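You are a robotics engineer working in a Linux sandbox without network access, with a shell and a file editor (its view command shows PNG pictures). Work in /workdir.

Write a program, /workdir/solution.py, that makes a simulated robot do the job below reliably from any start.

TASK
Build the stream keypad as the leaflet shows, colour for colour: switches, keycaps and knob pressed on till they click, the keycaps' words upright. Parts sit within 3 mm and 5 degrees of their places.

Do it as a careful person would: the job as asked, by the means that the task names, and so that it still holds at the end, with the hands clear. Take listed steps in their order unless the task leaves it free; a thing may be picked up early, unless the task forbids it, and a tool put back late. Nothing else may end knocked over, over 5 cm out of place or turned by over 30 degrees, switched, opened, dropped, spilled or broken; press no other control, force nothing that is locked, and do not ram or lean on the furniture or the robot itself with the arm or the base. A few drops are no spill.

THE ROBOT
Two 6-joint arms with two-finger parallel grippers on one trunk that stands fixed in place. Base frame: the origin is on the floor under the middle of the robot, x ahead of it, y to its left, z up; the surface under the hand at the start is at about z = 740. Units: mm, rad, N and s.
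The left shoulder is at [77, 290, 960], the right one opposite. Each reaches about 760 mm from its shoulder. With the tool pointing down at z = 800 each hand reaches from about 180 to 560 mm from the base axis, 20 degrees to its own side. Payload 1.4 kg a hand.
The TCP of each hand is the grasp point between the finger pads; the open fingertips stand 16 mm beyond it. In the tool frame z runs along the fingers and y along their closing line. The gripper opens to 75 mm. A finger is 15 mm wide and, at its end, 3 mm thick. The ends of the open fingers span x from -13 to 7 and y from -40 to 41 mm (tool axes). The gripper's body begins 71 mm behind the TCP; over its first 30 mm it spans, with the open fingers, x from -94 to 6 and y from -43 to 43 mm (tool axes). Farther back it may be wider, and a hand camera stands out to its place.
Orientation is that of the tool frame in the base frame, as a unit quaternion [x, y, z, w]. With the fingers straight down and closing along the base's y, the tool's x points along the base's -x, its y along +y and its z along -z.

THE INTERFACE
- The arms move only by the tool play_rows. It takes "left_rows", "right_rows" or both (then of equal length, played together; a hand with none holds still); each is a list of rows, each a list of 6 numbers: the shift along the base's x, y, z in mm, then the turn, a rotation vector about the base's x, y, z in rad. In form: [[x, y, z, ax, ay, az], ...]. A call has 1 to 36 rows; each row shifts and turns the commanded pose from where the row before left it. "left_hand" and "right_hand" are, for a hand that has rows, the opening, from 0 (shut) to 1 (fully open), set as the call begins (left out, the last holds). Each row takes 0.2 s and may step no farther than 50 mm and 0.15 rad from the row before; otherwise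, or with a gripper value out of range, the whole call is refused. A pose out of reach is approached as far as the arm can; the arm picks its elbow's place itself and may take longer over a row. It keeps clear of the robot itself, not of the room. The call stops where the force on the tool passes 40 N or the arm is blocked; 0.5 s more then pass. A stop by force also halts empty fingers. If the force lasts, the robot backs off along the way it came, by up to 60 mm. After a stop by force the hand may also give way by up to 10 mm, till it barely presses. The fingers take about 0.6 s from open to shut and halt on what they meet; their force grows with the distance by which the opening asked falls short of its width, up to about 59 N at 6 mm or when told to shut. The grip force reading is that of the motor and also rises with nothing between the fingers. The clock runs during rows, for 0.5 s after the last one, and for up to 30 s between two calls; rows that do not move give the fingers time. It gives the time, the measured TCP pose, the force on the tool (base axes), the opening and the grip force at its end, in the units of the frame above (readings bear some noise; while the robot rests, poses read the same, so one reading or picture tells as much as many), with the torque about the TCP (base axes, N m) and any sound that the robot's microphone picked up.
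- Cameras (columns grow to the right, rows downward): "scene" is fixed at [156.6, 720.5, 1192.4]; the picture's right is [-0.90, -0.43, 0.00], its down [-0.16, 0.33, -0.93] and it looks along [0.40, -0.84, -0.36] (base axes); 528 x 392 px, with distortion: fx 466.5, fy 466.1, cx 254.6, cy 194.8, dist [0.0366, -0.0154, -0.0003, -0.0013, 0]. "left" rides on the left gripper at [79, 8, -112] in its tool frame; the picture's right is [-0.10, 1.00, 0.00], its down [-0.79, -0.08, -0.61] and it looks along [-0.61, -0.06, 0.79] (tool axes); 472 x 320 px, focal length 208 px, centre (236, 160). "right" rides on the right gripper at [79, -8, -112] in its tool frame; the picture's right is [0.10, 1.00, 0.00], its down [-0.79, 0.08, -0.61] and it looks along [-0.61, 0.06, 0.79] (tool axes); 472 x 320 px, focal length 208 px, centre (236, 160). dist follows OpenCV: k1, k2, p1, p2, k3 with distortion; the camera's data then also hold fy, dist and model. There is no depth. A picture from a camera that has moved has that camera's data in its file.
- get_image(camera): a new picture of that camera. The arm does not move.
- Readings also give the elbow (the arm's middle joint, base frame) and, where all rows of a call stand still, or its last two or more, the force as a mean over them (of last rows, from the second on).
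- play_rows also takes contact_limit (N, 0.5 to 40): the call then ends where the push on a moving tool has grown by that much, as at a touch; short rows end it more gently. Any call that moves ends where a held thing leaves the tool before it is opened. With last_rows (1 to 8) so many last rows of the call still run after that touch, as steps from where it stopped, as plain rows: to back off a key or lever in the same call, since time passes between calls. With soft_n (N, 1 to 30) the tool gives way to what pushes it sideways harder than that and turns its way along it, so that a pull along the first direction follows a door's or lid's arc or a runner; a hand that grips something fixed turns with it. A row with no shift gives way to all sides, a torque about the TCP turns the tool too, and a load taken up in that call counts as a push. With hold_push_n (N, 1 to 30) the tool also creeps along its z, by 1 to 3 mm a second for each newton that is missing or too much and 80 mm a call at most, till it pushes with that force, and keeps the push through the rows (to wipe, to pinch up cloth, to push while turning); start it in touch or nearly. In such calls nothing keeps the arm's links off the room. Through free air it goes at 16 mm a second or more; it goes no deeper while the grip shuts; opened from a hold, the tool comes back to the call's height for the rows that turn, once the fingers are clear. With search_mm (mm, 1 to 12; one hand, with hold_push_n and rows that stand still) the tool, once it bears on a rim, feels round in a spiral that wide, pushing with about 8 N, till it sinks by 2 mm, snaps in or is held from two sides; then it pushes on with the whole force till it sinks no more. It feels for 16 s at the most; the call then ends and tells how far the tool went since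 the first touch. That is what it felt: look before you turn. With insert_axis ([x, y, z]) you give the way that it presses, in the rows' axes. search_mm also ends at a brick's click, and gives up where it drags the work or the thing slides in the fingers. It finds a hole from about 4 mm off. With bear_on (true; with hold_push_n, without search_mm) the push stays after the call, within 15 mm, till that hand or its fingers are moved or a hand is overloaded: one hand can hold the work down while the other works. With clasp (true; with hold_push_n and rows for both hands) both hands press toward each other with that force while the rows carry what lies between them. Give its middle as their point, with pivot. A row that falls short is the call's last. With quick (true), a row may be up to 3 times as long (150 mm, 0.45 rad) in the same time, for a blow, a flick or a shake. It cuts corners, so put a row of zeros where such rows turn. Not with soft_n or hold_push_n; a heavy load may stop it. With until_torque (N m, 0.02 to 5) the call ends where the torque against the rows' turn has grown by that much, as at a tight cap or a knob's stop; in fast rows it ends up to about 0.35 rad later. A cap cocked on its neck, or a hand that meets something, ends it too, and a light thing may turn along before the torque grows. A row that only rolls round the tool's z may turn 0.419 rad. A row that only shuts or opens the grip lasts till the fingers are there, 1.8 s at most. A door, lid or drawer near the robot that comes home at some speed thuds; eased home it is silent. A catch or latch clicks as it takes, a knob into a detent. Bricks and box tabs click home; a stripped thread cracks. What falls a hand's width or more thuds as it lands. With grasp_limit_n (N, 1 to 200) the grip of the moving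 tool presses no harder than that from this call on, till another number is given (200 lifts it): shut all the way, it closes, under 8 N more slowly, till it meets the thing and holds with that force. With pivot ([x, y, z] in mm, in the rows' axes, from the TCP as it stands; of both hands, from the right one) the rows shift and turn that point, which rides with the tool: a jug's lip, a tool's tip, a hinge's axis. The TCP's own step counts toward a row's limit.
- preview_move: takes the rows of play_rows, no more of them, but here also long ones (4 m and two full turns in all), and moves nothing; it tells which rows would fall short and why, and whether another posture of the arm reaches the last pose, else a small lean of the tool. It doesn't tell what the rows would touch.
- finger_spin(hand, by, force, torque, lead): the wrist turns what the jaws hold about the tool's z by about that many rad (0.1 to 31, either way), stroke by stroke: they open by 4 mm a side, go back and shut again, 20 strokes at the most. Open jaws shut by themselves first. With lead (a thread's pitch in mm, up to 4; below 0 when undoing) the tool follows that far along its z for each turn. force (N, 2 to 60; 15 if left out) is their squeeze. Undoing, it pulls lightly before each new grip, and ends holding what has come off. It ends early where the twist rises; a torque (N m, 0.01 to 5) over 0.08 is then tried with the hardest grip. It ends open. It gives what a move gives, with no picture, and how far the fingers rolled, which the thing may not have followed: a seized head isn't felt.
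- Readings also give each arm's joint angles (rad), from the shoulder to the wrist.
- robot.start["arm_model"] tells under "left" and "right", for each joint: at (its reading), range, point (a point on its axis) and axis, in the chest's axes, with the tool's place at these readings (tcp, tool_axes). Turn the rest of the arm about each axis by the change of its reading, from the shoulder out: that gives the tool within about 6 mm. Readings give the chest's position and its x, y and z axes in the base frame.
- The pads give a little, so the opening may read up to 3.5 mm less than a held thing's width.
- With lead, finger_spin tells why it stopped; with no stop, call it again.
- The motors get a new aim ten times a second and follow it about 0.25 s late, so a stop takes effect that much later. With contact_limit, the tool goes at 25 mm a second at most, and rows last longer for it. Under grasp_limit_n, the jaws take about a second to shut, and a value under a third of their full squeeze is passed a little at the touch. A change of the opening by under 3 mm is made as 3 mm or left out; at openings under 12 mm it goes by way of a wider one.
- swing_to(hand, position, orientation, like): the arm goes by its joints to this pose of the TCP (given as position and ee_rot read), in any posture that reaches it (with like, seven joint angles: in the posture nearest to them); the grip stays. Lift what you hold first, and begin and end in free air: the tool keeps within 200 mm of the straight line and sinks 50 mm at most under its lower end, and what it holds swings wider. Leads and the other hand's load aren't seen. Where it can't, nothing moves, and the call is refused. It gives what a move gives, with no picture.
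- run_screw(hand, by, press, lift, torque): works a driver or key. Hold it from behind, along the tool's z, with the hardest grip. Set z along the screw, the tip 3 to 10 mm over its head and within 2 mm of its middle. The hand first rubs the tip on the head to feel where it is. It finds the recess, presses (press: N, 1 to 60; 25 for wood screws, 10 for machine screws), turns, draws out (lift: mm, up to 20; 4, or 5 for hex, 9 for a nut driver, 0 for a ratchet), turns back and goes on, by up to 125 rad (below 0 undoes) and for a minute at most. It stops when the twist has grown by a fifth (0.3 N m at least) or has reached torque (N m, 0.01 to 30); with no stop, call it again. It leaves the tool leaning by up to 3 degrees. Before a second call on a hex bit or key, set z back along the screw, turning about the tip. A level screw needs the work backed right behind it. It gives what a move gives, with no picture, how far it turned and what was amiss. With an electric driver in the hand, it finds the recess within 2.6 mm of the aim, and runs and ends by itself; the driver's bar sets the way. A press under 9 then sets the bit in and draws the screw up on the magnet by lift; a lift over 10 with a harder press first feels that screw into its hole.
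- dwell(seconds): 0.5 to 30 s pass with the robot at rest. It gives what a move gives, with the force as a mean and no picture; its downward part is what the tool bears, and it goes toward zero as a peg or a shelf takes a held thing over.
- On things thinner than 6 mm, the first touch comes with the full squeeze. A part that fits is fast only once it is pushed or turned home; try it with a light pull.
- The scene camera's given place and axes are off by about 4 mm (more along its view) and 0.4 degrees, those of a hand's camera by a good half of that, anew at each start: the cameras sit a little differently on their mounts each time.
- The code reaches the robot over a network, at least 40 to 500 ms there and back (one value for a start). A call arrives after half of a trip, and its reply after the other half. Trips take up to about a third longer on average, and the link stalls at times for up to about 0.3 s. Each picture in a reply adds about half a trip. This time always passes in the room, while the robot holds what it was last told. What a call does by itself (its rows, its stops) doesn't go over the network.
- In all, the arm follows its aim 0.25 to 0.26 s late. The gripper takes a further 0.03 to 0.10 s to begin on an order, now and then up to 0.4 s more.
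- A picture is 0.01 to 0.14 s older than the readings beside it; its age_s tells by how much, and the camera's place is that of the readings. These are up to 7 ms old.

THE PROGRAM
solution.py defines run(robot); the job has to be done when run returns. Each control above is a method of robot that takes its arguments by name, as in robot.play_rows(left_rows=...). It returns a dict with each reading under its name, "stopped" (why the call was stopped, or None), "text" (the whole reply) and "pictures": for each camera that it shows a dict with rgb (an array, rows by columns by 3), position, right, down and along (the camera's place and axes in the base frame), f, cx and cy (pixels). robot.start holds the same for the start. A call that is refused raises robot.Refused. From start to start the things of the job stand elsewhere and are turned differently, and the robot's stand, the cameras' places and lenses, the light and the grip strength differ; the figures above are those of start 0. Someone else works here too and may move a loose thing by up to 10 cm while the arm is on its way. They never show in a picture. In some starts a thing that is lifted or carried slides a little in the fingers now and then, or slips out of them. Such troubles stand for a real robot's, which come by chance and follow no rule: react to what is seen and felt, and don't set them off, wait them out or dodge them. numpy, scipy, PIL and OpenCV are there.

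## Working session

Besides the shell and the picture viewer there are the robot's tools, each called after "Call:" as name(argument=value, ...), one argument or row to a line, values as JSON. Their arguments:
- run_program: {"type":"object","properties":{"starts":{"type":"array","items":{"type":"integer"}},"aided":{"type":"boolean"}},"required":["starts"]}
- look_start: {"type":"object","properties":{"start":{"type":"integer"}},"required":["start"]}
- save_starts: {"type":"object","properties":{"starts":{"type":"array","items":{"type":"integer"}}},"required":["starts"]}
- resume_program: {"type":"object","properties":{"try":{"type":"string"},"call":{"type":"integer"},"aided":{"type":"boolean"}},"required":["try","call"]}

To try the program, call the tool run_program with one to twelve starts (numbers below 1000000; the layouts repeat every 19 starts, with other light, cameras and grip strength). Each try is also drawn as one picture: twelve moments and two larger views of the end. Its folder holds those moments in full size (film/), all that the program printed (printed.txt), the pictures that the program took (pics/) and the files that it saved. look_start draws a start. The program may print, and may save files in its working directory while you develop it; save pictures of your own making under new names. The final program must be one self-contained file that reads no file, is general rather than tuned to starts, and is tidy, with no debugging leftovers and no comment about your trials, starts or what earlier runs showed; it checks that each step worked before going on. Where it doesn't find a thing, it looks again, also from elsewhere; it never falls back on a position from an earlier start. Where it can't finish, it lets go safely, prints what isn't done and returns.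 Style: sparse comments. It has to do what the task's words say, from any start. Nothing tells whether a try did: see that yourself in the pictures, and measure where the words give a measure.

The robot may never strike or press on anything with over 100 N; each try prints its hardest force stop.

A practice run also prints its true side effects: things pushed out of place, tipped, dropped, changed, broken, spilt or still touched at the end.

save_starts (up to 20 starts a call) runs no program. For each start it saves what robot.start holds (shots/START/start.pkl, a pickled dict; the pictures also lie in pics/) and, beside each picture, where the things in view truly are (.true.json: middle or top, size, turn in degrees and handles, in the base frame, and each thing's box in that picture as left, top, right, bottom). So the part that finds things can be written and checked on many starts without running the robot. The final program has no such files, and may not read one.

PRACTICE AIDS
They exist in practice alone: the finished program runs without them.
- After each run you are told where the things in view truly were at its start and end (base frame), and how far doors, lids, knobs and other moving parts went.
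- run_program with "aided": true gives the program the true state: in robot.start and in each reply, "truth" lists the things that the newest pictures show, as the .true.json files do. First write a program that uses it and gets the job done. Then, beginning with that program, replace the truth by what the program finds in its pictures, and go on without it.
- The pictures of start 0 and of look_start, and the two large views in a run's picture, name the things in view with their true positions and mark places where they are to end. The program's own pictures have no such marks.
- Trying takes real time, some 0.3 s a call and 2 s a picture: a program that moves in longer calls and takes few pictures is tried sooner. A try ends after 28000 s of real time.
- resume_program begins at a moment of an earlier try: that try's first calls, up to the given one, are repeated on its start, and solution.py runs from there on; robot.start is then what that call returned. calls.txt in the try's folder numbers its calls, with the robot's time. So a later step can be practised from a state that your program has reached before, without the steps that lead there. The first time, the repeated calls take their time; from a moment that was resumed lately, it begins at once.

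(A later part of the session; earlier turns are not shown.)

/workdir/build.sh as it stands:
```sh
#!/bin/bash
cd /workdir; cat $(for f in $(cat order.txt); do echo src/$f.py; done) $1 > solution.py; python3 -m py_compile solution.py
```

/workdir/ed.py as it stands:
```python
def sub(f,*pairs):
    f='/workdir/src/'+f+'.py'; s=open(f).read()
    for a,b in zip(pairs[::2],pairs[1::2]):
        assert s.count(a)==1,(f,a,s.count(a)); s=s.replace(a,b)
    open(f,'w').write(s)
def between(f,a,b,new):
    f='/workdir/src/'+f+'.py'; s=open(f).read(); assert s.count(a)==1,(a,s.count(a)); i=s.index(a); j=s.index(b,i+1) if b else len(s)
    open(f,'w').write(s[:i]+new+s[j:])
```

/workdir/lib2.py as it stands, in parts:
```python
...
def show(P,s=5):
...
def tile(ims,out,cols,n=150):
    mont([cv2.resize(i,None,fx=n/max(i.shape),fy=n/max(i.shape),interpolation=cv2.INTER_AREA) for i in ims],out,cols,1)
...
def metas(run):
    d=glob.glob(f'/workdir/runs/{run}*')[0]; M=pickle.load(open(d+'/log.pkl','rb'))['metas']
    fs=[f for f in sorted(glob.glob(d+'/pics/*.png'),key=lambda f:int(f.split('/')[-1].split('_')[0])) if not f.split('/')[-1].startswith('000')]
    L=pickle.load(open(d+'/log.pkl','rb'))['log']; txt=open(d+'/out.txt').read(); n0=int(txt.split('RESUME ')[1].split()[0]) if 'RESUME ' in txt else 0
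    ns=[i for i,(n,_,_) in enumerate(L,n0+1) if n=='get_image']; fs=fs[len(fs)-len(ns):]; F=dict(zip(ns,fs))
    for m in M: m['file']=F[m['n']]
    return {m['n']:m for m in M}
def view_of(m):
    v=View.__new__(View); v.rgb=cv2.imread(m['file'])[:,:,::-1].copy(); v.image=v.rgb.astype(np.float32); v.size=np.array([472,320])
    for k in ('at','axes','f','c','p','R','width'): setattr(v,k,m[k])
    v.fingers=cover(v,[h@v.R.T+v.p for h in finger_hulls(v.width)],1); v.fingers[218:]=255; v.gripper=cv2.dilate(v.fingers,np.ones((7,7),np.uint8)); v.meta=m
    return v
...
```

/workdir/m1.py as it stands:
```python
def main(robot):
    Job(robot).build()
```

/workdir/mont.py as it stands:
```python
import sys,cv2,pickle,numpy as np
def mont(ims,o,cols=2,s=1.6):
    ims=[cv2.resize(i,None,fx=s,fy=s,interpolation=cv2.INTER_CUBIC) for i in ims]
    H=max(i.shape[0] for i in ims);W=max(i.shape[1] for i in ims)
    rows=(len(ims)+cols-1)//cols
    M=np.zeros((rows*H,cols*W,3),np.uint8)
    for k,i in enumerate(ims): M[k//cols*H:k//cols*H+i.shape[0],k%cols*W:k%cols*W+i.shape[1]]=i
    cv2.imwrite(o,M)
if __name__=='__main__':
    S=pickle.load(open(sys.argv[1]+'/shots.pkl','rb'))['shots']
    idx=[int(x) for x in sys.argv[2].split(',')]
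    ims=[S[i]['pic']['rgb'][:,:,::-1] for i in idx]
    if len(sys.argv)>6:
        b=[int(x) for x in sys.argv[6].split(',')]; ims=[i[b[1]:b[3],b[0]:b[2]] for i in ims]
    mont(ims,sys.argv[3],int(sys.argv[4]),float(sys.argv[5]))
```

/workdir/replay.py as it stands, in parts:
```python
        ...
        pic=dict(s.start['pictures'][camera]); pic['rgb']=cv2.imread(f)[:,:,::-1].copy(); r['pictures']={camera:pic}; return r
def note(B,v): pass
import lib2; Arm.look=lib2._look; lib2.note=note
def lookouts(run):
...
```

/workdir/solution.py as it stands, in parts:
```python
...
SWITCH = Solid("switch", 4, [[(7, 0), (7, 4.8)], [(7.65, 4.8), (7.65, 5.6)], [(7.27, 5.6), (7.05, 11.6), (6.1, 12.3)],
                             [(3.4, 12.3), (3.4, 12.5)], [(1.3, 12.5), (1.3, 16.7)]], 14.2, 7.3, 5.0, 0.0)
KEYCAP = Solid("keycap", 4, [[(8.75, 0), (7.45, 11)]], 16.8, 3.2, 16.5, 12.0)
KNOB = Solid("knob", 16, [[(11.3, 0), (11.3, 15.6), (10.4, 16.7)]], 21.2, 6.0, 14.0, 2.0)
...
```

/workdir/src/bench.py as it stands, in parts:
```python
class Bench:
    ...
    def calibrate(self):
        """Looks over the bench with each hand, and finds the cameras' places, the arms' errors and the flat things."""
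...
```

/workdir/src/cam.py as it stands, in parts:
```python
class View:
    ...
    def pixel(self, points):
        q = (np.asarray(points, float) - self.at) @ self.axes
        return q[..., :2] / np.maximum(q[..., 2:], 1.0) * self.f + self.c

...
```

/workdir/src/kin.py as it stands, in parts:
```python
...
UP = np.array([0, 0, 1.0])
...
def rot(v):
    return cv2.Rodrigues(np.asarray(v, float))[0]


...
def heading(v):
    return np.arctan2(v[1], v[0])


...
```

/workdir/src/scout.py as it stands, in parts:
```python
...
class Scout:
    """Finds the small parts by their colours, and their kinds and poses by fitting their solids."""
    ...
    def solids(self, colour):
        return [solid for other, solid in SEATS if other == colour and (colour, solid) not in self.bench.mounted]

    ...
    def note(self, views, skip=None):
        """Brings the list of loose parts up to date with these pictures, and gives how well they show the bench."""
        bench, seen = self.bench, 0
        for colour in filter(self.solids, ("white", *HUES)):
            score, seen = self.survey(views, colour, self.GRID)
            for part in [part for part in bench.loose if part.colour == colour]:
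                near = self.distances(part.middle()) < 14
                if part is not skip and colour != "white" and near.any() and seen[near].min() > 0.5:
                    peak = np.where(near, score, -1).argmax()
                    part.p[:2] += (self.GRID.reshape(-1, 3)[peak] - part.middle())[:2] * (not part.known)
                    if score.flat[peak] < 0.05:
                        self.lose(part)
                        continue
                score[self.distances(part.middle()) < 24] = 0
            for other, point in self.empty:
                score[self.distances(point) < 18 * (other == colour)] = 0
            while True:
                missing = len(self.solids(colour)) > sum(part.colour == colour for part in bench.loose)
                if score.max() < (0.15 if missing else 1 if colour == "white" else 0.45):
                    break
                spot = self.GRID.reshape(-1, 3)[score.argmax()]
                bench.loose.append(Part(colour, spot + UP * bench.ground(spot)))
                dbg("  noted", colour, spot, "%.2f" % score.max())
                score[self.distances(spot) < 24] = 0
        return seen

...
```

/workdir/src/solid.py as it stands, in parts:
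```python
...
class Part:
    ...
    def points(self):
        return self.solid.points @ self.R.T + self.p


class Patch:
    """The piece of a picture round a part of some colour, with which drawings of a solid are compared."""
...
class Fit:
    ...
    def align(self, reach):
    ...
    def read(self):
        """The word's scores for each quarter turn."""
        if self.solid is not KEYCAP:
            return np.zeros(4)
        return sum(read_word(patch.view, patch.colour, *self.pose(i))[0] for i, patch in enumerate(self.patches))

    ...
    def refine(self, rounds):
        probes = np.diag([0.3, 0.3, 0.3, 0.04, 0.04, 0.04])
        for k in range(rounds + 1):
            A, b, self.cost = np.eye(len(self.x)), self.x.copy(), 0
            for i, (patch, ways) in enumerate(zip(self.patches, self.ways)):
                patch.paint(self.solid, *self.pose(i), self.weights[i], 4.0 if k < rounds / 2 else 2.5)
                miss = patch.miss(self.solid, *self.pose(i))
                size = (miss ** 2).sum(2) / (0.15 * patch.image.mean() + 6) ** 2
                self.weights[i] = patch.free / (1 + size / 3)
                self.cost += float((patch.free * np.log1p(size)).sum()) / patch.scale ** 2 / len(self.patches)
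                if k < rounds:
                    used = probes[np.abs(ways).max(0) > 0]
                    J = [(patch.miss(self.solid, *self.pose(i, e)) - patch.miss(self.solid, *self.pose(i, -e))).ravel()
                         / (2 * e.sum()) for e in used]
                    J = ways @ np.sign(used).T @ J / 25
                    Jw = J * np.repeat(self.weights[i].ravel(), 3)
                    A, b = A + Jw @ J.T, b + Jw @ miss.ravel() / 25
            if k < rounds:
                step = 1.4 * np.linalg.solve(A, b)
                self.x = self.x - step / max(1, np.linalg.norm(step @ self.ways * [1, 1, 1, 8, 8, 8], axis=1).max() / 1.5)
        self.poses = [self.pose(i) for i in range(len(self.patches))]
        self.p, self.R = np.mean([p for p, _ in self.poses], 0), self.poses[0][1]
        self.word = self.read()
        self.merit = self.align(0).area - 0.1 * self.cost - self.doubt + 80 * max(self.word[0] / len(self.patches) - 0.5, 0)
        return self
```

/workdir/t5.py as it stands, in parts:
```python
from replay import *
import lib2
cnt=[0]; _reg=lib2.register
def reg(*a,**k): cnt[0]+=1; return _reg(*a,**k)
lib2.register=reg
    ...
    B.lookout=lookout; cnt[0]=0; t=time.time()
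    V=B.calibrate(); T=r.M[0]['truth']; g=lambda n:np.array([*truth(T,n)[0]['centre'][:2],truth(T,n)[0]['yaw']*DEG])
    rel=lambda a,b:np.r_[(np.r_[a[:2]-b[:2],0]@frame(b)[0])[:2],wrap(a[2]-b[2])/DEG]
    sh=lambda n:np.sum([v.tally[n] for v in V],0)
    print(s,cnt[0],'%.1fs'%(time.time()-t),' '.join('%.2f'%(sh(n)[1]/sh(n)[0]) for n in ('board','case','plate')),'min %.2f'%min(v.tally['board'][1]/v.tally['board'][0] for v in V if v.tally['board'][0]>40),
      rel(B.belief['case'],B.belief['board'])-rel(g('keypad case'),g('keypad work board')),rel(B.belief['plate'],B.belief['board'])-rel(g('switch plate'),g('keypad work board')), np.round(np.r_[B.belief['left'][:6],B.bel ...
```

```bash
cd /workdir && python3 - <<'E'
from ed import *
sub('scout','''                missing = len(self.solids(colour)) > sum(part.colour == colour for part in bench.loose)
''','''                held = [arm.hold.part for arm in bench.arms if arm.hold and arm.hold.part]
                missing = len(self.solids(colour)) > sum(part.colour == colour for part in bench.loose + held)
''')
s=open('replay.py').read().replace('def note(B,v): pass','def note(B,v): pass').replace('lib2.note=note','lib2.dbg_note=note'); open('replay.py','w').write(s)
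s=open('t5.py').read().replace("('board','case','plate')","('board','case')").replace("rel(B.belief['plate'],B.belief['board'])","rel(np.r_[B.plate[0][:2],heading(B.plate[1][:,0])],B.belief['board'])").replace("import lib2\n","import lib2\nlib2.tr=lambda *a:''\n").replace("    V=B.calibrate();","    V=B.calibrate(); S=Scout(B,None); lib2.dbg=lambda *a:0; S.note(V); lib2.dbg=print; print(len(B.loose),end=' ');").replace(", np.round(np.r_[B.belief['left'][:6],B.belief['right'][:6]]*100).astype(int) if extra==0 else '')",")")
open('t5.py','w').write(s)
E
(python3 t5.py 0,1,2,3,5,7,8,9,10,11 0 1 > /tmp/a.txt 2>&1 & python3 t5.py 041_start13,041_start14,041_start15,041_start16,041_start17,041_start18,041_start23,041_start25,041_start31 0 1 > /tmp/b.txt 2>&1; wait); cat /tmp/a.txt /tmp/b.txt | cut -c1-150 | awk 'NR%3!=1'
```

```text
find plate 0.83 [713.3 -28.2 757. ] [  0.    0.  -90.9] False 
13 0 105 9.8s 0.97 0.93 min 0.90 [0.1 0.3 0. ] [-0.   1.5 -0.2]
find plate 0.79 [716.2 137.1 757. ] [  0.    0.  -88.8] False 
13 1 105 9.9s 0.92 0.89 min 0.83 [ 0.1  0.4 -0.1] [-0.1  1.8  0.6]
find plate 0.82 [719.1  75.5 757. ] [  0.    0.  -90.1] False 
13 2 105 10.0s 0.94 0.96 min 0.92 [ 0.4  0.3 -0.1] [0.7 2.1 0.1]
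find plate 0.81 [670.3  32.7 757. ] [  0.   -0.  -89.1] False 
13 3 105 9.9s 0.94 0.85 min 0.90 [0.3 0.4 0.1] [0.9 2.9 0.4]
find plate 0.79 [670.4 -25.8 757. ] [ -0.   -0.  -90.4] False 
13 5 105 10.2s 0.96 0.95 min 0.93 [ 0.1  0.3 -0. ] [-0.6  1.6 -0.3]
find plate 0.84 [728.9  36.3 757. ] [  0.   0. -90.] False 
13 7 105 10.2s 0.96 0.86 min 0.95 [ 0.3  0.3 -0.2] [-1.7  1.2  0.3]
find plate 0.84 [683.5  75.3 757. ] [  0.   -0.  -90.1] False 
13 8 105 10.3s 0.95 0.91 min 0.90 [ 0.4  0.3 -0. ] [0.4 2.2 0. ]
find plate 0.79 [615. -36. 757.] [ -0.    0.  -91.6] False 
13 9 105 10.6s 0.95 0.93 min 0.91 [ 0.2  0.2 -0. ] [-1.3  1.8  0. ]
find plate 0.84 [619.5 139.9 757. ] [  0.    0.  -88.7] False 
13 10 105 10.1s 0.96 0.92 min 0.92 [ 0.3  0.1 -0. ] [-0.1  1.5  0.2]
find plate 0.83 [715.4  11.7 757. ] [ -0.   -0.  -91.1] False 
13 11 105 10.3s 0.95 0.78 min 0.89 [-0.6  0.9  0.1] [0.7 2.5 0.7]
find plate 0.80 [625.8 149.4 757. ] [ -0.    0.  -87.9] False 
13 041_start13 105 10.0s 0.95 0.89 min 0.91 [ 0.2  0.2 -0. ] [-0.2  1.8  0.5]
find plate 0.84 [726.2  18.8 757. ] [ -0.    0.  -90.4] False 
13 041_start14 105 9.9s 0.94 0.94 min 0.92 [ 0.3  0.3 -0.1] [-0.2  1.6  0.3]
find plate 0.79 [651.5 139.7 757. ] [  0.   -0.  -88.7] False 
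13 041_start15 105 10.2s 0.96 0.97 min 0.93 [ 0.4  0.3 -0.1] [ 1.4  2.7 -0.1]
find plate 0.80 [616.   24.2 757. ] [ -0.   -0.  -90.5] False 
13 041_start16 105 9.8s 0.93 0.94 min 0.85 [ 0.5  0.1 -0. ] [0.2 2.3 0.2]
find plate 0.85 [667.9 -79.6 757. ] [ -0.   0. -91.] False 
13 041_start17 105 10.3s 0.96 0.95 min 0.92 [ 0.4  0.2 -0. ] [-0.5  1.3  0.2]
find plate 0.84 [611.8  82.5 757. ] [ -0.    0.  -89.6] False 
13 041_start18 105 10.5s 0.94 0.92 min 0.92 [0.2 0.2 0. ] [ 0.4  2.  -0. ]
find plate 0.83 [621.7  24.5 757. ] [ -0.  -0. -91.] False 
13 041_start23 105 10.5s 0.97 0.97 min 0.93 [ 0.2  0.1 -0. ] [-0.5  1.6 -0. ]
find plate 0.81 [710.  -81.5 757. ] [ -0.   -0.  -90.6] False 
13 041_start25 105 10.6s 0.95 0.90 min 0.93 [ 0.2  0.3 -0. ] [-0.8  1.7  0.4]
find plate 0.83 [708.5  37.3 757. ] [ -0.   -0.  -89.1] False 
13 041_start31 105 10.1s 0.95 0.94 min 0.93 [ 0.3  0.2 -0.1] [0.  1.1 0.2]
```

```bash
cd /workdir && ./build.sh m1.py && python3 -m pyflakes solution.py 2>/dev/null | head
```

```text
(no output)
```

Call:
run_program(
  starts=[4,12,0,2],
  aided=true,
)

```text
start 4: the program ran to its end; ended at 2042 s after 1043 calls; force stops 0; side effects: none; picture: runs/042_start4/film.png
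truly, at the start (base frame, mm): keypad case middle [527.0, 30.0, 766.0], turned -90.0 degrees; switch plate middle [617.0, 30.0, 759.0], turned -90.0 degrees; keypad switch middle [439.0, -204.0, 757.0], turned -138.0 degrees; stream keycap middle [267.0, 13.0, 745.0], turned -77.0 degrees; keypad switch middle [349.0, 193.0, 748.0], turned 176.0 degrees; stream keycap middle [367.0, -178.0, 754.0], turned -142.0 degrees; keypad switch middle [292.0, 58.0, 748.0], turned 21.0 degrees; stream keycap middle [383.0, 257.0, 754.0], turned 34.0 degrees; keypad switch middle [271.0, -122.0, 748.0], turned -12.0 degrees; stream keycap middle [377.0, -222.0, 754.0], turned -45.0 degrees; keypad switch middle [484.0, 234.0, 757.0], turned -130.0 degrees; stream keycap middle [306.0, 131.0, 745.0], turned 69.0 degrees; keypad switch middle [309.0, -56.0, 748.0], turned -164.0 degrees; stream keycap middle [262.0, 151.0, 745.0], turned 0.0 degrees; volume knob middle [482.0, -189.0, 757.0], turned -52.0 degrees; keypad work board middle [522.0, 30.0, 748.0], turned -90.0 degrees
truly, at the end (base frame, mm): keypad case middle [432.0, -4.0, 766.0], turned -91.0 degrees; switch plate middle [432.0, 13.0, 771.0], turned -91.0 degrees; keypad switch middle [433.0, 73.0, 777.0], turned -90.0 degrees; stream keycap middle [267.0, 10.0, 745.0], turned -76.0 degrees; keypad switch middle [433.0, 49.0, 777.0], turned 179.0 degrees; stream keycap middle [433.0, 49.0, 787.0], turned -91.0 degrees; keypad switch middle [432.0, 25.0, 777.0], turned 89.0 degrees; stream keycap middle [432.0, 25.0, 787.0], turned -91.0 degrees; keypad switch middle [432.0, 1.0, 777.0], turned -91.0 degrees; stream keycap middle [432.0, 1.0, 787.0], turned -90.0 degrees; keypad switch middle [432.0, -23.0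, 777.0], turned -90.0 degrees; stream keycap middle [432.0, -23.0, 787.0], turned -91.0 degrees; keypad switch middle [431.0, -47.0, 777.0], turned 89.0 degrees; stream keycap middle [431.0, -47.0, 787.0], turned -90.0 degrees; volume knob middle [431.0, -92.0, 780.0], turned -35.0 degrees; teal t-shirt middle [552.0, 470.0, 751.0], its own corners (two of the hem, then the upper outer ends) [[395.0, 424.0, 749.0], [395.0, 516.0, 750.0], [497.0, 570.0, 750.0], [497.0, 369.0, 750.0]], the middle of its top edge [369.0, 470.0, 742.0], 28% lying open
Trying again: the purple switch is no longer where it was
Trying again: the purple switch is no longer where it was
Trying again: the purple switch is no longer where it was
Trying again: the purple switch is no longer where it was
Trying again: the white keycap is no longer where it was
Trying again: the white keycap is no longer where it was
Trying again: the white keycap is no longer where it was
Trying again: the white keycap is no longer where it was
Trying again: the white keycap is no longer where it was
Trying again: the white keycap is no longer where it was
Trying again: the white keycap is no longer where it was
Trying again: the white keycap is no longer where it was
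Trying again: the white keycap is no longer where it was
Trying again: the white keycap is no longer where it was
Trying again: the white keycap is no longer where it was
Trying again: the white keycap is no longer where it was
Trying again: the white keycap is no longer where it was
Trying again: the white keycap is no longer where it was
Trying again: the green keycap is no longer where it was
Trying again: the green keycap is no longer where it was
Trying again: the green keycap is no longer where it was
Trying again: the green keycap is no longer where it was
Trying again: the fingers missed the green keycap

start 12: the program ran to its end; ended at 2720 s after 1458 calls; force stops 0; side effects: none; picture: runs/042_start12/film.png
truly, at the start (base frame, mm): keypad case middle [627.0, 30.0, 766.0], turned -90.0 degrees; switch plate middle [717.0, 30.0, 759.0], turned -90.0 degrees; keypad switch middle [556.0, -171.0, 757.0], turned -177.0 degrees; stream keycap middle [342.0, 111.0, 745.0], turned -135.0 degrees; keypad switch middle [485.0, 225.0, 757.0], turned -136.0 degrees; stream keycap middle [449.0, -84.0, 745.0], turned -130.0 degrees; keypad switch middle [544.0, 227.0, 757.0], turned -66.0 degrees; stream keycap middle [478.0, 264.0, 754.0], turned -134.0 degrees; keypad switch middle [618.0, -227.0, 757.0], turned 83.0 degrees; stream keycap middle [448.0, -192.0, 745.0], turned -98.0 degrees; keypad switch middle [402.0, 88.0, 748.0], turned 83.0 degrees; stream keycap middle [393.0, 184.0, 745.0], turned 131.0 degrees; keypad switch middle [450.0, 136.0, 748.0], turned 135.0 degrees; stream keycap middle [372.0, 25.0, 745.0], turned 68.0 degrees; volume knob middle [541.0, -221.0, 757.0], turned -58.0 degrees; keypad work board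 middle [622.0, 30.0, 748.0], turned -90.0 degrees
truly, at the end (base frame, mm): keypad case middle [528.0, -4.0, 766.0], turned -92.0 degrees; switch plate middle [528.0, 13.0, 771.0], turned -92.0 degrees; keypad switch middle [530.0, 73.0, 777.0], turned 178.0 degrees; stream keycap middle [530.0, 73.0, 787.0], turned -93.0 degrees; keypad switch middle [529.0, 49.0, 777.0], turned -93.0 degrees; stream keycap middle [529.0, 49.0, 787.0], turned -92.0 degrees; keypad switch middle [544.0, 227.0, 757.0], turned -66.0 degrees; stream keycap middle [478.0, 264.0, 754.0], turned -134.0 degrees; keypad switch middle [619.0, -227.0, 757.0], turned 83.0 degrees; stream keycap middle [448.0, -192.0, 745.0], turned -98.0 degrees; keypad switch middle [342.0, 226.0, 747.0], turned 27.0 degrees; stream keycap middle [386.0, 204.0, 745.0], turned 169.0 degrees; keypad switch middle [527.0, -47.0, 777.0], turned 88.0 degrees; stream keycap middle [527.0, -47.0, 787.0], turned -92.0 degrees; volume knob middle [526.0, -92.0, 780.0], turned -127.0 degrees; teal t-shirt middle [652.0, 470.0, 751.0], its own corners (two of the hem, then the upper outer ends) [[495.0, 424.0, 748.0], [495.0, 516.0, 750.0], [597.0, 570.0, 750.0], [597.0, 369.0, 750.0]], the middle of its top edge [469.0, 469.0, 742.0], 28% lying open
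792.]
Trying again: the fingers did not get round the green switch
Trying again: the right arm does not get to [ 649. -214.  791.]
Trying again: the right arm does not get to [ 649. -214.  791.]
Trying again: the right arm does not get to [ 649. -214.  791.]
Trying again: the right arm does not get to [ 649. -214.  791.]
Trying again: the right arm does not get to [ 649. -214.  791.]
Trying again: the right arm does not get to [ 649. -214.  791.]
Trying again: the right arm does not get to [ 649. -214.  791.]
Trying again: the right arm does not get to [ 649. -214.  791.]
Trying again: the right arm does not get to [ 649. -214.  791.]
Trying again: the right arm does not get to [ 649. -214.  791.]
Trying again: the right arm does not get to [ 649. -214.  791.]
Trying again: the right arm does not get to [ 649. -214.  791.]
Trying again: the right arm does not get to [ 649. -214.  791.]
Trying again: the fingers did not get round the purple switch
Trying again: the fingers did not get round the purple switch
Trying again: something slipped out of the right hand
Trying again: the left arm does not get to [546.  41. 846.]
Trying again: the purple switch is not to be seen
Trying again: the left arm does not get to [567. 157. 848.]
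Trying again: the left arm does not get to [595. 441. 846.]
Trying again: the left arm does not get to [596. 421. 846.]
Trying again: the left arm does not get to [445. 301. 850.]
Trying again: the left arm does not get to [589. 166. 847.]
Trying again: the left arm does not get to [448. 304. 850.]
Trying again: the left arm does not get to [592. 169. 846.]
Trying again: the left arm does not get to [592. 172. 846.]
Trying again: the left arm does not get to [592. 172. 846.]
Trying again: the left arm does not get to [503. 298. 789.]
Trying again: the left arm does not get to [505. 237. 789.]
Trying again: the left arm does not get to [511. 284. 789.]
Trying again: the left arm does not get to [505. 237. 789.]
Trying again: the left arm does not get to [505. 237. 789.]
Trying again: the left arm does not get to [511. 284. 789.]
Trying again: the left arm does not get to [505. 237. 789.]
Trying again: the left arm does not get to [505. 237. 789.]
Trying again: the left arm does not get to [511. 284. 789.]
Trying again: the left arm does not get to [505. 237. 789.]
Trying again: the left arm does not get to [471. 115. 791.]
Trying again: the left arm does not get to [431. -74. 799.]
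Trying again: something slipped out of the left hand

start 0: the program ran to its end; ended at 3326 s after 1693 calls; force stops 1, the hardest at 40 N; side effects: none; picture: runs/042_start0/film.png
truly, at the start (base frame, mm): keypad case middle [627.0, -20.0, 766.0], turned -90.0 degrees; switch plate middle [717.0, -20.0, 759.0], turned -90.0 degrees; keypad switch middle [530.0, -266.0, 757.0], turned -91.0 degrees; stream keycap middle [416.0, 138.0, 745.0], turned 162.0 degrees; keypad switch middle [377.0, 92.0, 748.0], turned 156.0 degrees; stream keycap middle [450.0, -149.0, 745.0], turned -4.0 degrees; keypad switch middle [447.0, 61.0, 747.0], turned 177.0 degrees; stream keycap middle [383.0, -72.0, 745.0], turned 47.0 degrees; keypad switch middle [475.0, -227.0, 757.0], turned 63.0 degrees; stream keycap middle [419.0, -207.0, 745.0], turned -124.0 degrees; keypad switch middle [494.0, -17.0, 757.0], turned -85.0 degrees; stream keycap middle [457.0, 214.0, 752.0], turned 47.0 degrees; keypad switch middle [418.0, 1.0, 748.0], turned -61.0 degrees; stream keycap middle [536.0, 167.0, 754.0], turned -118.0 degrees; volume knob middle [367.0, -153.0, 748.0], turned -178.0 degrees; keypad work board middle [622.0, -20.0, 748.0], turned -90.0 degrees
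truly, at the end (base frame, mm): keypad case middle [527.0, -19.0, 766.0], turned -89.0 degrees; switch plate middle [527.0, -2.0, 771.0], turned -89.0 degrees; keypad switch middle [531.0, -266.0, 757.0], turned -91.0 degrees; stream keycap middle [416.0, 138.0, 745.0], turned 162.0 degrees; keypad switch middle [526.0, 34.0, 777.0], turned -180.0 degrees; stream keycap middle [526.0, 34.0, 787.0], turned -89.0 degrees; keypad switch middle [449.0, 62.0, 747.0], turned 176.0 degrees; stream keycap middle [383.0, -72.0, 745.0], turned 47.0 degrees; keypad switch middle [527.0, -14.0, 777.0], turned 0.0 degrees; stream keycap middle [527.0, -14.0, 787.0], turned -89.0 degrees; keypad switch middle [528.0, -38.0, 777.0], turned -89.0 degrees; stream keycap middle [528.0, -38.0, 787.0], turned -89.0 degrees; keypad switch middle [528.0, -62.0, 777.0], turned -89.0 degrees; stream keycap middle [528.0, -62.0, 787.0], turned -89.0 degrees; volume knob middle [529.0, -107.0, 780.0], turned 180.0 degrees; teal t-shirt middle [652.0, 420.0, 751.0], its own corners (two of the hem, then the upper outer ends) [[495.0, 374.0, 749.0], [495.0, 466.0, 750.0], [597.0, 520.0, 750.0], [597.0, 319.0, 750.0]], the middle of its top edge [469.0, 420.0, 742.0], 28% lying open
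Trying again: the right hand missed its post on the case
Trying again: the fingers did not get round the red switch
Trying again: the fingers did not get round the red switch
Trying again: the fingers did not get round the red switch
Trying again: the red switch is no longer where it was
Trying again: the fingers did not get round the red switch
Trying again: the right arm does not get to [ 551. -305.  792.]
Trying again: the right arm does not get to [ 551. -306.  792.]
Trying again: the fingers did not get round the red switch
Trying again: the red switch is no longer where it was
Trying again: the fingers did not get round the red switch
Trying again: the red switch is no longer where it was
Trying again: the fingers did not get round the red switch
Trying again: the right arm does not get to [ 551. -306.  792.]
Trying again: the right arm does not get to [ 565. -264.  792.]
Trying again: the blue switch is no longer where it was
Trying again: the blue switch is no longer where it was
Trying again: the blue switch is no longer where it was
Trying again: the blue switch is no longer where it was
Trying again: the blue switch is no longer where it was
Trying again: the blue switch is no longer where it was
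Trying again: the blue switch is no longer where it was
Trying again: the blue switch is no longer where it was
Trying again: the blue switch is no longer where it was
Trying again: the blue switch is no longer where it was
Trying again: the blue switch is no longer where it was
Trying again: the blue switch is no longer where it was
Trying again: the blue switch is no longer where it was
Trying again: the blue switch is no longer where it was
Trying again: the fingers did not get round the green switch
Trying again: the fingers did not get round the green switch
Trying again: the fingers did not get round the green switch
Trying again: the fingers did not get round the green switch
Trying again: the fingers did not get round the green switch
Trying again: the fingers missed the green switch
Trying again: the right arm does not get to [519. -22. 821.]
Trying again: the fingers missed the green switch
Trying again: the fingers missed the green switch

start 2: the program ran to its end; ended at 2661 s after 1315 calls; force stops 0; side effects: none; picture: runs/042_start2/film.png
truly, at the start (base frame, mm): keypad case middle [627.0, 80.0, 766.0], turned -90.0 degrees; switch plate middle [717.0, 80.0, 759.0], turned -90.0 degrees; keypad switch middle [596.0, -167.0, 757.0], turned 50.0 degrees; stream keycap middle [428.0, 200.0, 745.0], turned -163.0 degrees; keypad switch middle [358.0, 62.0, 748.0], turned -147.0 degrees; stream keycap middle [418.0, -156.0, 745.0], turned -62.0 degrees; keypad switch middle [548.0, 308.0, 757.0], turned -30.0 degrees; stream keycap middle [550.0, 269.0, 754.0], turned 46.0 degrees; keypad switch middle [610.0, -124.0, 757.0], turned -152.0 degrees; stream keycap middle [608.0, -71.0, 754.0], turned -9.0 degrees; keypad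 switch middle [516.0, 78.0, 757.0], turned 0.0 degrees; stream keycap middle [489.0, 268.0, 754.0], turned -26.0 degrees; keypad switch middle [434.0, 39.0, 748.0], turned -45.0 degrees; stream keycap middle [453.0, 108.0, 751.0], turned -119.0 degrees; volume knob middle [492.0, -145.0, 757.0], turned 112.0 degrees; keypad work board middle [622.0, 80.0, 748.0], turned -90.0 degrees
truly, at the end (base frame, mm): keypad case middle [525.0, 61.0, 766.0], turned -89.0 degrees; switch plate middle [525.0, 78.0, 771.0], turned -89.0 degrees; keypad switch middle [524.0, 138.0, 777.0], turned 91.0 degrees; stream keycap middle [524.0, 138.0, 787.0], turned -90.0 degrees; keypad switch middle [524.0, 114.0, 777.0], turned -89.0 degrees; stream keycap middle [524.0, 114.0, 787.0], turned -90.0 degrees; keypad switch middle [525.0, 90.0, 777.0], turned 1.0 degrees; stream keycap middle [525.0, 90.0, 787.0], turned -89.0 degrees; keypad switch middle [525.0, 66.0, 777.0], turned -179.0 degrees; stream keycap middle [525.0, 66.0, 787.0], turned -89.0 degrees; keypad switch middle [382.0, 119.0, 748.0], turned -30.0 degrees; stream keycap middle [491.0, 268.0, 754.0], turned -26.0 degrees; keypad switch middle [525.0, 18.0, 777.0], turned 0.0 degrees; stream keycap middle [525.0, 18.0, 787.0], turned -91.0 degrees; volume knob middle [526.0, -27.0, 780.0], turned 100.0 degrees
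Trying again: the plate is no longer where it was
Trying again: the red switch is no longer where it was
Trying again: the purple switch is no longer where it was
Trying again: the purple switch is no longer where it was
Trying again: the purple switch is no longer where it was
Trying again: the purple switch is no longer where it was
Trying again: the purple switch is no longer where it was
Trying again: the purple switch is no longer where it was
Trying again: the purple switch is no longer where it was
Trying again: the purple switch is no longer where it was
Trying again: the purple switch is no longer where it was
Trying again: the purple switch is no longer where it was
Trying again: the purple switch is no longer where it was
Trying again: the purple switch is no longer where it was
Trying again: the purple switch is no longer where it was
Trying again: the purple switch is no longer where it was
Trying again: the white keycap is no longer where it was
Trying again: the white keycap is no longer where it was
Trying again: the white keycap is no longer where it was
Trying again: the white keycap is no longer where it was
Trying again: the white keycap is no longer where it was
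Trying again: the white keycap is no longer where it was
Trying again: the white keycap is no longer where it was
Trying again: the white keycap is no longer where it was
Trying again: the white keycap is no longer where it was
Trying again: the white keycap is no longer where it was
Trying again: the white keycap is no longer where it was
Trying again: the white keycap is no longer where it was
Trying again: the white keycap is no longer where it was
Trying again: the fingers missed the yellow keycap
Trying again: the right arm does not reach [527. -28. 834.]
```

```bash
cd /workdir; for s in 4 12 0 2; do echo == $s; grep -c . runs/042_start$s/out.txt; grep -h "MOUNTED\|NO CLICK" runs/042_start$s/out.txt | awk '{printf "%s:%s%s(%s) ", $1,substr($3,1,3),substr($4,1,1),$2=="NO"?"X":""} END {print ""}'; done; grep -B3 "white keycap is no longer" runs/042_start4/out.txt | head -16 | cut -c1-170;  grep -B3 "purple switch is no longer" runs/042_start2/out.txt | head -10 | cut -c1-170; grep -h "area -" runs/042_start*/out.txt | awk '{print $0}' | cut -c1-150 | awk 'NR%9==0'
```

```text
== 4
776
128:reds() 178:yels() 210:blus() 253:gres() 351:purs() 394:oras() 790:grek() 843:orak() 877:redk() 950:bluk() 985:yelk() 1041:teak() 
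== 12
751
156:reds() 407:yels() 1169:oras() 1236:whik() 1332:grek() 1408:yelk() 1456:teak() 
== 0
1158
513:yels() 1343:gres() 1376:purs() 1436:oras() 1499:grek() 1536:redk() 1596:bluk() 1633:yelk() 1691:teak() 
== 2
997
342:reds() 377:yels() 427:blus() 466:gres() 661:oras() 946:whik() 1046:grek() 1126:orak() 1158:redk() 1259:yelk() 1312:teak() 
407   gripped 16.8 [-0.2 -0.4  3.7]
408   track [ 0.8 -0.9  0. ] -0.1 area -152 [0. 0. 0. 0.] [(1, 0), (0, 0)] | ERR [ 1.2 -1.7] dyaw -1 tilt 0/0
408   lost white [267.7  11.8 740. ]
408 TROUBLE the white keycap is no longer where it was ['    self.scout.track(part, view, hold)', '    raise Trouble("the %s is no longer where it was" % part)']
--
424   hover 18 [14.3 -8.3 -0.1] [-0.2 -0.1  1.6]
426   track [0.1 0.  0. ] -0.6 area -87 [1.9 0.  0.1 0. ] [(12, 11), (0, 0)] | ERR [ 0.3 -1.6] dyaw -1 tilt 0/0
426   lost white [267.2  10.9 740. ]
426 TROUBLE the white keycap is no longer where it was ['    self.come_down(arm, lambda: hold.tool(part.p, part.R), [24, 18], lambda view: self.scout.track(part, view), o
--
438   hover 24 [-0.8 -0.3 -0.5] [ 0.3 -0.8  1.6]
440   track [-0.1 -0.3  0. ] 0.7 area -56 [1.6 0.1 0.1 0. ] [(12, 11), (0, 0)] | ERR [ 0.5 -1.8] dyaw -1 tilt 0/0
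440   lost white [267.5  10.8 740. ]
440 TROUBLE the white keycap is no longer where it was ['    self.come_down(arm, lambda: hold.tool(part.p, part.R), [24, 18], lambda view: self.scout.track(part, view), o
--
457   gripped 16.8 [ 0.3 -0.6  3. ]
471 plan purple switch cost 0.7 left direct opening 25.3 hold [ 3.9 -0.  22.3] tool z [ 0.3 -0.1 -1. ] yaw -30
473   track [-0.1  0.5  0. ] 0.9 area -48  [(155, 146), (57, 40)] | ERR [0.4 0.7] dyaw 1 tilt 0/0
473   lost purple [381.3 118.2 740. ]
473 TROUBLE the purple switch is no longer where it was ['    self.come_down(arm, lambda: hold.tool(part.p, part.R), [24, 18], lambda view: self.scout.track(part, view), 
--
481 plan purple switch cost 0.7 left direct opening 25.3 hold [ 3.9 -0.  22.3] tool z [ 0.3 -0.1 -1. ] yaw -30
483   track [-0.2  0.7  0. ] -0.1 area -33  [(149, 144), (53, 35)] | ERR [0.5 0.6] dyaw -1 tilt 0/0
483   lost purple [381.3 117.8 740. ]
483 TROUBLE the purple switch is no longer where it was ['    self.come_down(arm, lambda: hold.tool(part.p, part.R), [24, 18], lambda view: self.scout.track(part, view), 
--
409   track [0.3 0.  0. ] -0.1 area -45  [(145, 113), (15, 4)] | ERR [0.2 0.3] dyaw 0 tilt 0/0
714   track [1.2 0.5 0. ] 0.3 area -97  [(0, 0), (0, 0)] | ERR [ 4.2 -0.9] dyaw 3 tilt 97/98
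473   track [-0.1  0.5  0. ] 0.9 area -48  [(155, 146), (57, 40)] | ERR [0.4 0.7] dyaw 1 tilt 0/0
539   track [-0.1  0.4  0. ] 0.0 area -37  [(144, 136), (52, 33)] | ERR [0.7 0.7] dyaw 0 tilt 0/0
614   track [-0.1 -0.1  0. ] 0.1 area -26  [(116, 106), (32, 15)] | ERR [0.4 0.8] dyaw -0 tilt 0/0
792   track [-0.6  0.3  0. ] -0.1 area -97 [0. 0. 0. 0.] [(90, 83), (6, 0)] | ERR [0.7 1.6] dyaw 1 tilt 0/0
263   track [-0.3  0.4  0. ] 0.3 area -27  [(208, 185), (116, 78)] | ERR [-0.3  0.9] dyaw 0 tilt 0/0
307   track [-0.4  0.3  0. ] 0.6 area -19  [(203, 178), (108, 66)] | ERR [-0.3  0.8] dyaw -0 tilt 0/0
426   track [0.1 0.  0. ] -0.6 area -87 [1.9 0.  0.1 0. ] [(12, 11), (0, 0)] | ERR [ 0.3 -1.6] dyaw -1 tilt 0/0
575   track [ 0.2 -0.5  0. ] -0.4 area -151 [0. 0. 0. 0.] [(3, 3), (0, 0)] | ERR [1.8 0.4] dyaw -0 tilt 0/0
```

```bash
cd /workdir && cat > t12.py <<'E'
# show fits: t12.py run n n n run n n ...
from lib2 import *
SOL={'switch':SWITCH,'keycap':KEYCAP,'knob':KNOB}
ims=[]
for a in sys.argv[1:]:
    if '_' in a: M=metas(a); continue
    m=M[int(a)]; v=view_of(m); c,s,p,R=m['fit']; P=Patch(v,c,p+R@SOL[s].middle,v.fingers,22); P.solid,P.p,P.R=SOL[s],p,R
    im=show(P,3); raw=cv2.resize(P.image[:,:,::-1].astype(np.uint8),im.shape[1::-1],interpolation=cv2.INTER_CUBIC); cv2.putText(raw,a,(3,14),0,.5,(0,255,255),1); ims+=[raw,im]
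tile(ims,'v/a.png',8,170)
E
python3 t12.py 042_start4 263 307 408 426 440 575 042_start2 473 539 792 042_start0 409 714 $(grep "area -" runs/042_start0/out.txt | sed -n '8p' | cut -d' ' -f1)
```

```text
(no output)
```

View /workdir/v/a.png

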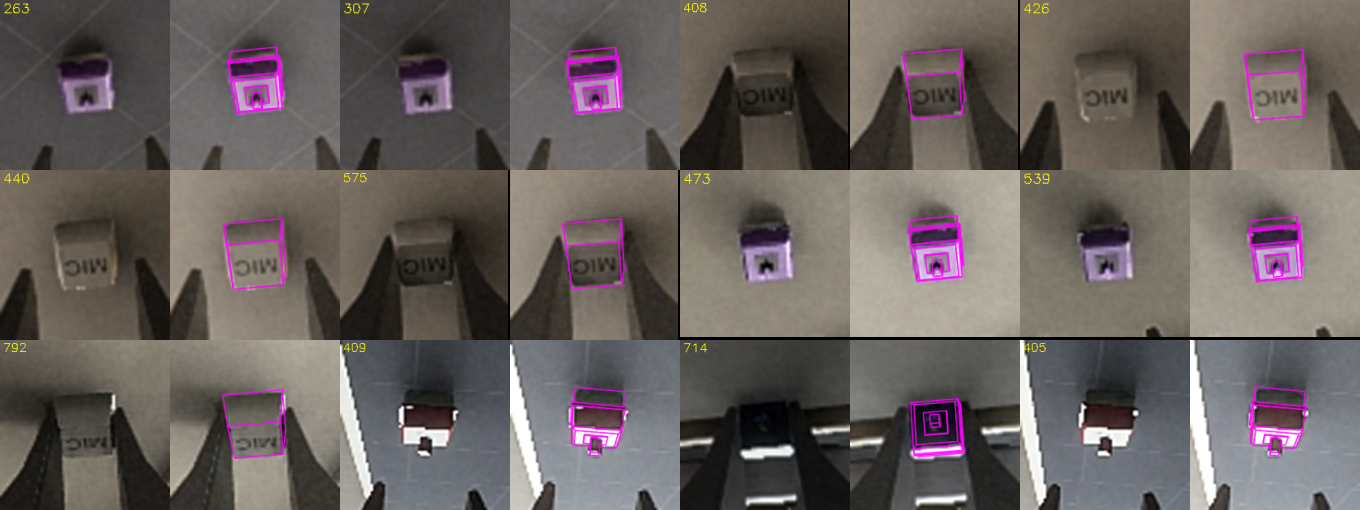

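```bash
cd /workdir && python3 - <<'E'
from ed import *
sub('solid','''            A, b, self.cost = np.eye(len(self.x)), self.x.copy(), 0
''','''            A, b, self.cost, self.gain = np.eye(len(self.x)), self.x.copy(), 0, []
''','''                size = (miss ** 2).sum(2) / (0.15 * patch.image.mean() + 6) ** 2
''','''                size, bare = ((d ** 2).sum(2) / (0.15 * patch.image.mean() + 6) ** 2 for d in (miss, patch.image - patch.ground))
                self.gain.append(float((patch.free * np.log((1 + bare) / (1 + size))).sum()) / patch.scale ** 2)
''')
E
cat > t13.py <<'E'
from lib2 import *
SOL={'switch':SWITCH,'keycap':KEYCAP,'knob':KNOB}
rng=np.random.default_rng(0); P=[]; A=[]
for run in sys.argv[1].split(','):
    for n,m in metas(run).items():
        if 'fit' not in m or m.get('held') is not False or rng.random()<0.5: continue
        v=view_of(m); c,s,p,R=m['fit']; s=SOL[s]
        def f(p):
            mid=p+R@s.middle; pa=Patch(v,c,mid,v.fingers,18); fl=(s.points@R[2]).min()+p[2]
            return max((Fit([pa],s,mid,R,fl,TURNS[2:]/2).refine(5),Fit([pa],s,mid,R,fl,TURNS[2:]/2).align(10).refine(5)),key=lambda f:f.merit)
        g=f(p); P.append((round(g.gain[0]),round(g.area),round(g.word[0],1),c,s.name,run[-2:],n))
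        q=p+rot(UP*rng.uniform(0,6.3))@[36,0,0]
        if min(np.linalg.norm((l[2]-q)[:2]) for l in m['loose'])>30 and v.pixel(q)[1]>15:
            g=f(q); A.append((round(g.gain[0]),round(g.area),round(g.word[0],1),c,s.name,run[-2:],n))
print(len(P),'present low',sorted(P)[:10]); print('neg area',sorted(x for x in P if x[1]<20)[:12]); print(len(A),'absent high',sorted(A)[::-1][:14])
E
(python3 t13.py 042_start4,042_start0 > /tmp/a.txt 2>&1 & python3 t13.py 042_start2,042_start12 > /tmp/b.txt 2>&1; wait); cat /tmp/a.txt /tmp/b.txt | sed "s/np.float64//g; s/'//g; s/ //g"
```

```text
222presentlow[(263,-37,(1.6),white,keycap,t4,509),(265,-44,(1.6),white,keycap,t4,589),(267,-87,(1.9),white,keycap,t4,426),(322,43,(1.6),white,keycap,t4,405),(338,-23,(1.5),white,keycap,t4,540),(351,135,(0.0),purple,switch,t0,35),(377,94,(1.5),white,keycap,t4,555),(394,85,(1.4),white,keycap,t4,455),(396,137,(0.0),purple,switch,t0,37),(405,108,(1.7),white,keycap,t4,492)]
negarea[(263,-37,(1.6),white,keycap,t4,509),(265,-44,(1.6),white,keycap,t4,589),(267,-87,(1.9),white,keycap,t4,426),(338,-23,(1.5),white,keycap,t4,540),(499,-26,(0.0),purple,switch,t4,327),(516,-38,(0.0),purple,switch,t4,280),(522,-15,(0.0),purple,switch,t4,307),(523,-34,(0.0),red,switch,t0,366),(530,-46,(0.0),red,switch,t0,409),(533,-43,(0.0),purple,switch,t4,295),(535,-26,(0.0),purple,switch,t4,309),(537,-37,(0.0),purple,switch,t4,265)]
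212absenthigh[(1066,31,(0.0),blue,switch,t0,555),(1052,85,(0.0),blue,switch,t0,779),(988,75,(0.0),blue,switch,t0,731),(988,55,(0.0),teal,knob,t4,998),(946,65,(0.0),blue,switch,t0,777),(936,107,(0.0),blue,switch,t0,575),(594,26,(0.0),blue,switch,t0,633),(441,-81,(0.0),red,switch,t0,204),(422,-90,(0.0),red,switch,t0,432),(406,79,(0.0),red,switch,t4,106),(401,-78,(0.0),red,switch,t0,226),(365,-50,(-0.0),orange,keycap,t4,822),(358,-75,(0.0),red,switch,t0,366),(358,-256,(0.0),red,switch,t0,243)]
156presentlow[(-72,-205,(0.0),red,switch,t2,302),(338,72,(0.0),purple,switch,t2,36),(394,65,(0.0),purple,switch,t2,38),(424,156,(0.0),purple,switch,12,671),(435,147,(0.0),purple,switch,12,646),(440,147,(0.0),purple,switch,12,619),(442,154,(0.0),purple,switch,12,673),(445,141,(0.0),purple,switch,12,615),(451,-27,(0.0),purple,switch,t2,616),(462,157,(0.0),purple,switch,12,640)]
negarea[(-72,-205,(0.0),red,switch,t2,302),(451,-27,(0.0),purple,switch,t2,616),(505,-26,(0.0),purple,switch,t2,614),(527,-29,(0.0),purple,switch,t2,523),(530,-36,(0.0),purple,switch,t2,483),(558,-37,(0.0),purple,switch,t2,590),(564,-27,(0.0),purple,switch,t2,610),(568,-29,(0.0),purple,switch,t2,550),(572,-46,(0.0),purple,switch,t2,560),(584,-44,(0.0),purple,switch,t2,570)]
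143absenthigh[(1144,269,(0.0),green,keycap,12,1263),(803,366,(0.0),red,keycap,t2,64),(504,-48,(0.0),teal,knob,12,1419),(485,-403,(0.0),teal,knob,t2,1269),(410,182,(0.0),orange,switch,12,1126),(353,-49,(0.0),white,keycap,t2,926),(310,-299,(0.3),orange,keycap,t2,1083),(292,-256,(0.0),green,keycap,12,1265),(286,-300,(0.0),blue,switch,t2,388),(270,-153,(0.0),yellow,switch,12,286),(258,48,(0.0),white,keycap,t2,864),(255,-239,(0.0),yellow,switch,12,315),(242,-243,(0.1),yellow,keycap,t2,1170),(191,-349,(0.0),teal,knob,12,1415)]
```

```bash
cd /workdir && f() { awk -v a=$2 -v b=$3 '$1>=a && $1<=b' runs/042_start$1/out.txt | cut -c1-${4:-150}; }; f 12 23 110 130 | grep -v "  plate 0" | head -50; grep -n "plan blue switch" runs/042_start12/out.txt | head -2; f 12 408 470 | head -24
```

```text
24 post grip left cost 0.5 [614.7 129.4 786.6] lean 27
24 post grip right cost 0.3 [615.4 -56.3 788.1] lean 33
30   hover 18 [2.8 4.4 3.3] [ 0.7 -0.6  1.4]
32   hover 12 [1.9 1.4 2. ] [ 0.3 -0.5  1.3]
34   hover 12 [-1.   1.3 -0.5] [-2.  -1.   0.8]
36   hover 12 [ 0.4  0.3 -0.3] [-0.1  0.4  1.8]
38 post 4.4 [1.3 0.7 1.3] [-1.6  0.3  2.6]
43   hover 18 [ 2.5 -2.8  3.3] [ 0.5 -1.3  1.8]
45   hover 12 [ 0.7 -0.6 -0. ] [-1.3  1.   1. ]
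47 post 5.5 [-2.2 -0.6 -0.5] [-1.4 -0.   4.2]
48 dragged [-101.7  -36.     1.8] [(4.4, array([ 6. , -0.2, -2.5]), array([13.4,  2.4,  3.1])), (5.5, array([ 6.3,  3. , -3.8]), a
55 after drag [518.8  -3.7  -1.6] [613.2  31.3  -1.6] [([527.0, -4.0, 766.0], -91.0, 0)] [([622.0, 30.0, 748.0], -90.0, 0)]
58 after drag [519.3  -3.   -1.6] [613.7  31.9  -1.6] [([527.0, -4.0, 766.0], -91.0, 0)] [([622.0, 30.0, 748.0], -90.0, 0)]
58 CKPT near 58 cpu 14
58 plate grip left cost 4.4 False lean 47
66   refit {'board': (108, 43), 'case': (0, 0)}
66   refitted {'board': (107, 49), 'case': (0, 0)}
66   hover 12 [ 7.2  2.8 -5.4] [-2.6  0.5  1.2]
68   refit {'board': (109, 37), 'case': (0, 0)}
68   refitted {'board': (109, 38), 'case': (0, 0)}
68   hover 9 [ 8.7 -2.9  2.4] [-2.4  0.2  0.8]
70   refit {'board': (113, 36), 'case': (0, 0)}
70   refitted {'board': (113, 36), 'case': (0, 0)}
70   hover 9 [ 2.2 -2.2  6.8] [-0.5 -1.   1.3]
72   refit {'board': (115, 44), 'case': (0, 0)}
72   refitted {'board': (115, 49), 'case': (0, 0)}
72   hover 9 [-5.7 -1.8  3.1] [ 1.1 -1.2  1.7]
74   hover 9 [-6.2  0.9  0.5] [-0.7  0.8  1.6]
76 plate gripped 17.7 [ 2.1 -0.5  0.1] [ 1.8 -1.4  4.6] [([717.0, 32.0, 760.0], -95.0, 0)]
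79   held plate [  4.6 -75.9  20. ] 0.70 gaps [-26.1 185.6  -4.1 -26.3 177.9  -4. ] [([709.0, 34.0, 768.0], -95.0, 2)]
81   held plate [  3.9 -75.2  19.8] 0.47 gaps [-64.2  80.  -15.9 -64.7  67.9 -15.2] [([604.0, 74.0, 755.0], -95.0, 3)]
82 laid [-0.1  0.7  1.5] [590.5 150.5 766.2] [([602.0, 75.0, 753.0], -95.0, 3)]
86 find plate 0.79 [596.8  73.5 749. ] [  0.    0.  -94.2] False [([602.0, 75.0, 751.0], -95.0, 0)]
86 plate grip left cost 0.5 True lean 26
91   refit {'board': (260, 51), 'case': (138, 23)}
91   refitted {'board': (260, 244), 'case': (129, 72)}
91   hover 12 [ 1.6 -1.4  7.6] [-0.6 -0.6  1.4]
93   hover 9 [-0.8 -0.4  1.1] [-0.7  1.   2.3]
95   hover 9 [ 0.7 -0.7  0.8] [-0.5 -0.2  1.1]
97 plate gripped 8.6 [-0.6  0.3 -0.1] [-5.   1.6  3.4] [([602.0, 75.0, 751.0], -95.0, 0)]
102   held plate [ 3.  -0.1 17.3] 0.82 gaps [ 0.3  2.4 32.   0.3  1.2 31.8] [([529.0, 13.0, 804.0], -92.0, 0)]
104   held plate [ 3.1 -0.1 17.5] 0.82 gaps [-3.   1.3 17.2 -3.   1.3 15.9] [([528.0, 16.0, 789.0], -91.0, 1)]
104   hover 16 [1.2 2.9 0.5] [-0.5 -0.9  0.5]
106   held plate [ 3.  -0.  17.7] 0.82 gaps [-1.1 -0.6 12.6 -1.1 -0.3 12.7] [([526.0, 14.0, 785.0], -91.0, 1)]
106   hover 12 [-0.5  1.2  0.6] [-0.9 -0.3  0.8]
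108   held plate [ 2.8 -0.1 17.8] 0.82 gaps [-0.5  0.1 10.9 -0.5  0.1 10.3] [([526.0, 14.0, 783.0], -92.0, 2)]
108   hover 11 [ 0.5  0.4 -0.3] [-1.1 -0.3 -0.2]
411 TROUBLE the left arm does not get to [580. 210. 792.] ['    arm.go(p, R, path + [end], opening=opening)', '    raise Trouble("the %s arm does not 
417 TROUBLE the left arm does not get to [580. 210. 792.] ['    arm.go(p, R, path + [end], opening=opening)', '    raise Trouble("the %s arm does not 
423 TROUBLE the left arm does not get to [580. 210. 792.] ['    arm.go(p, R, path + [end], opening=opening)', '    raise Trouble("the %s arm does not 
429 TROUBLE the left arm does not get to [580. 210. 792.] ['    arm.go(p, R, path + [end], opening=opening)', '    raise Trouble("the %s arm does not 
435 TROUBLE the left arm does not get to [580. 210. 792.] ['    arm.go(p, R, path + [end], opening=opening)', '    raise Trouble("the %s arm does not 
441 TROUBLE the left arm does not get to [580. 210. 792.] ['    arm.go(p, R, path + [end], opening=opening)', '    raise Trouble("the %s arm does not 
447 TROUBLE the left arm does not get to [580. 210. 792.] ['    arm.go(p, R, path + [end], opening=opening)', '    raise Trouble("the %s arm does not 
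453 TROUBLE the left arm does not get to [580. 210. 792.] ['    arm.go(p, R, path + [end], opening=opening)', '    raise Trouble("the %s arm does not 
459 TROUBLE the left arm does not get to [580. 210. 792.] ['    arm.go(p, R, path + [end], opening=opening)', '    raise Trouble("the %s arm does not 
465 TROUBLE the left arm does not get to [580. 210. 792.] ['    arm.go(p, R, path + [end], opening=opening)', '    raise Trouble("the %s arm does not 
```

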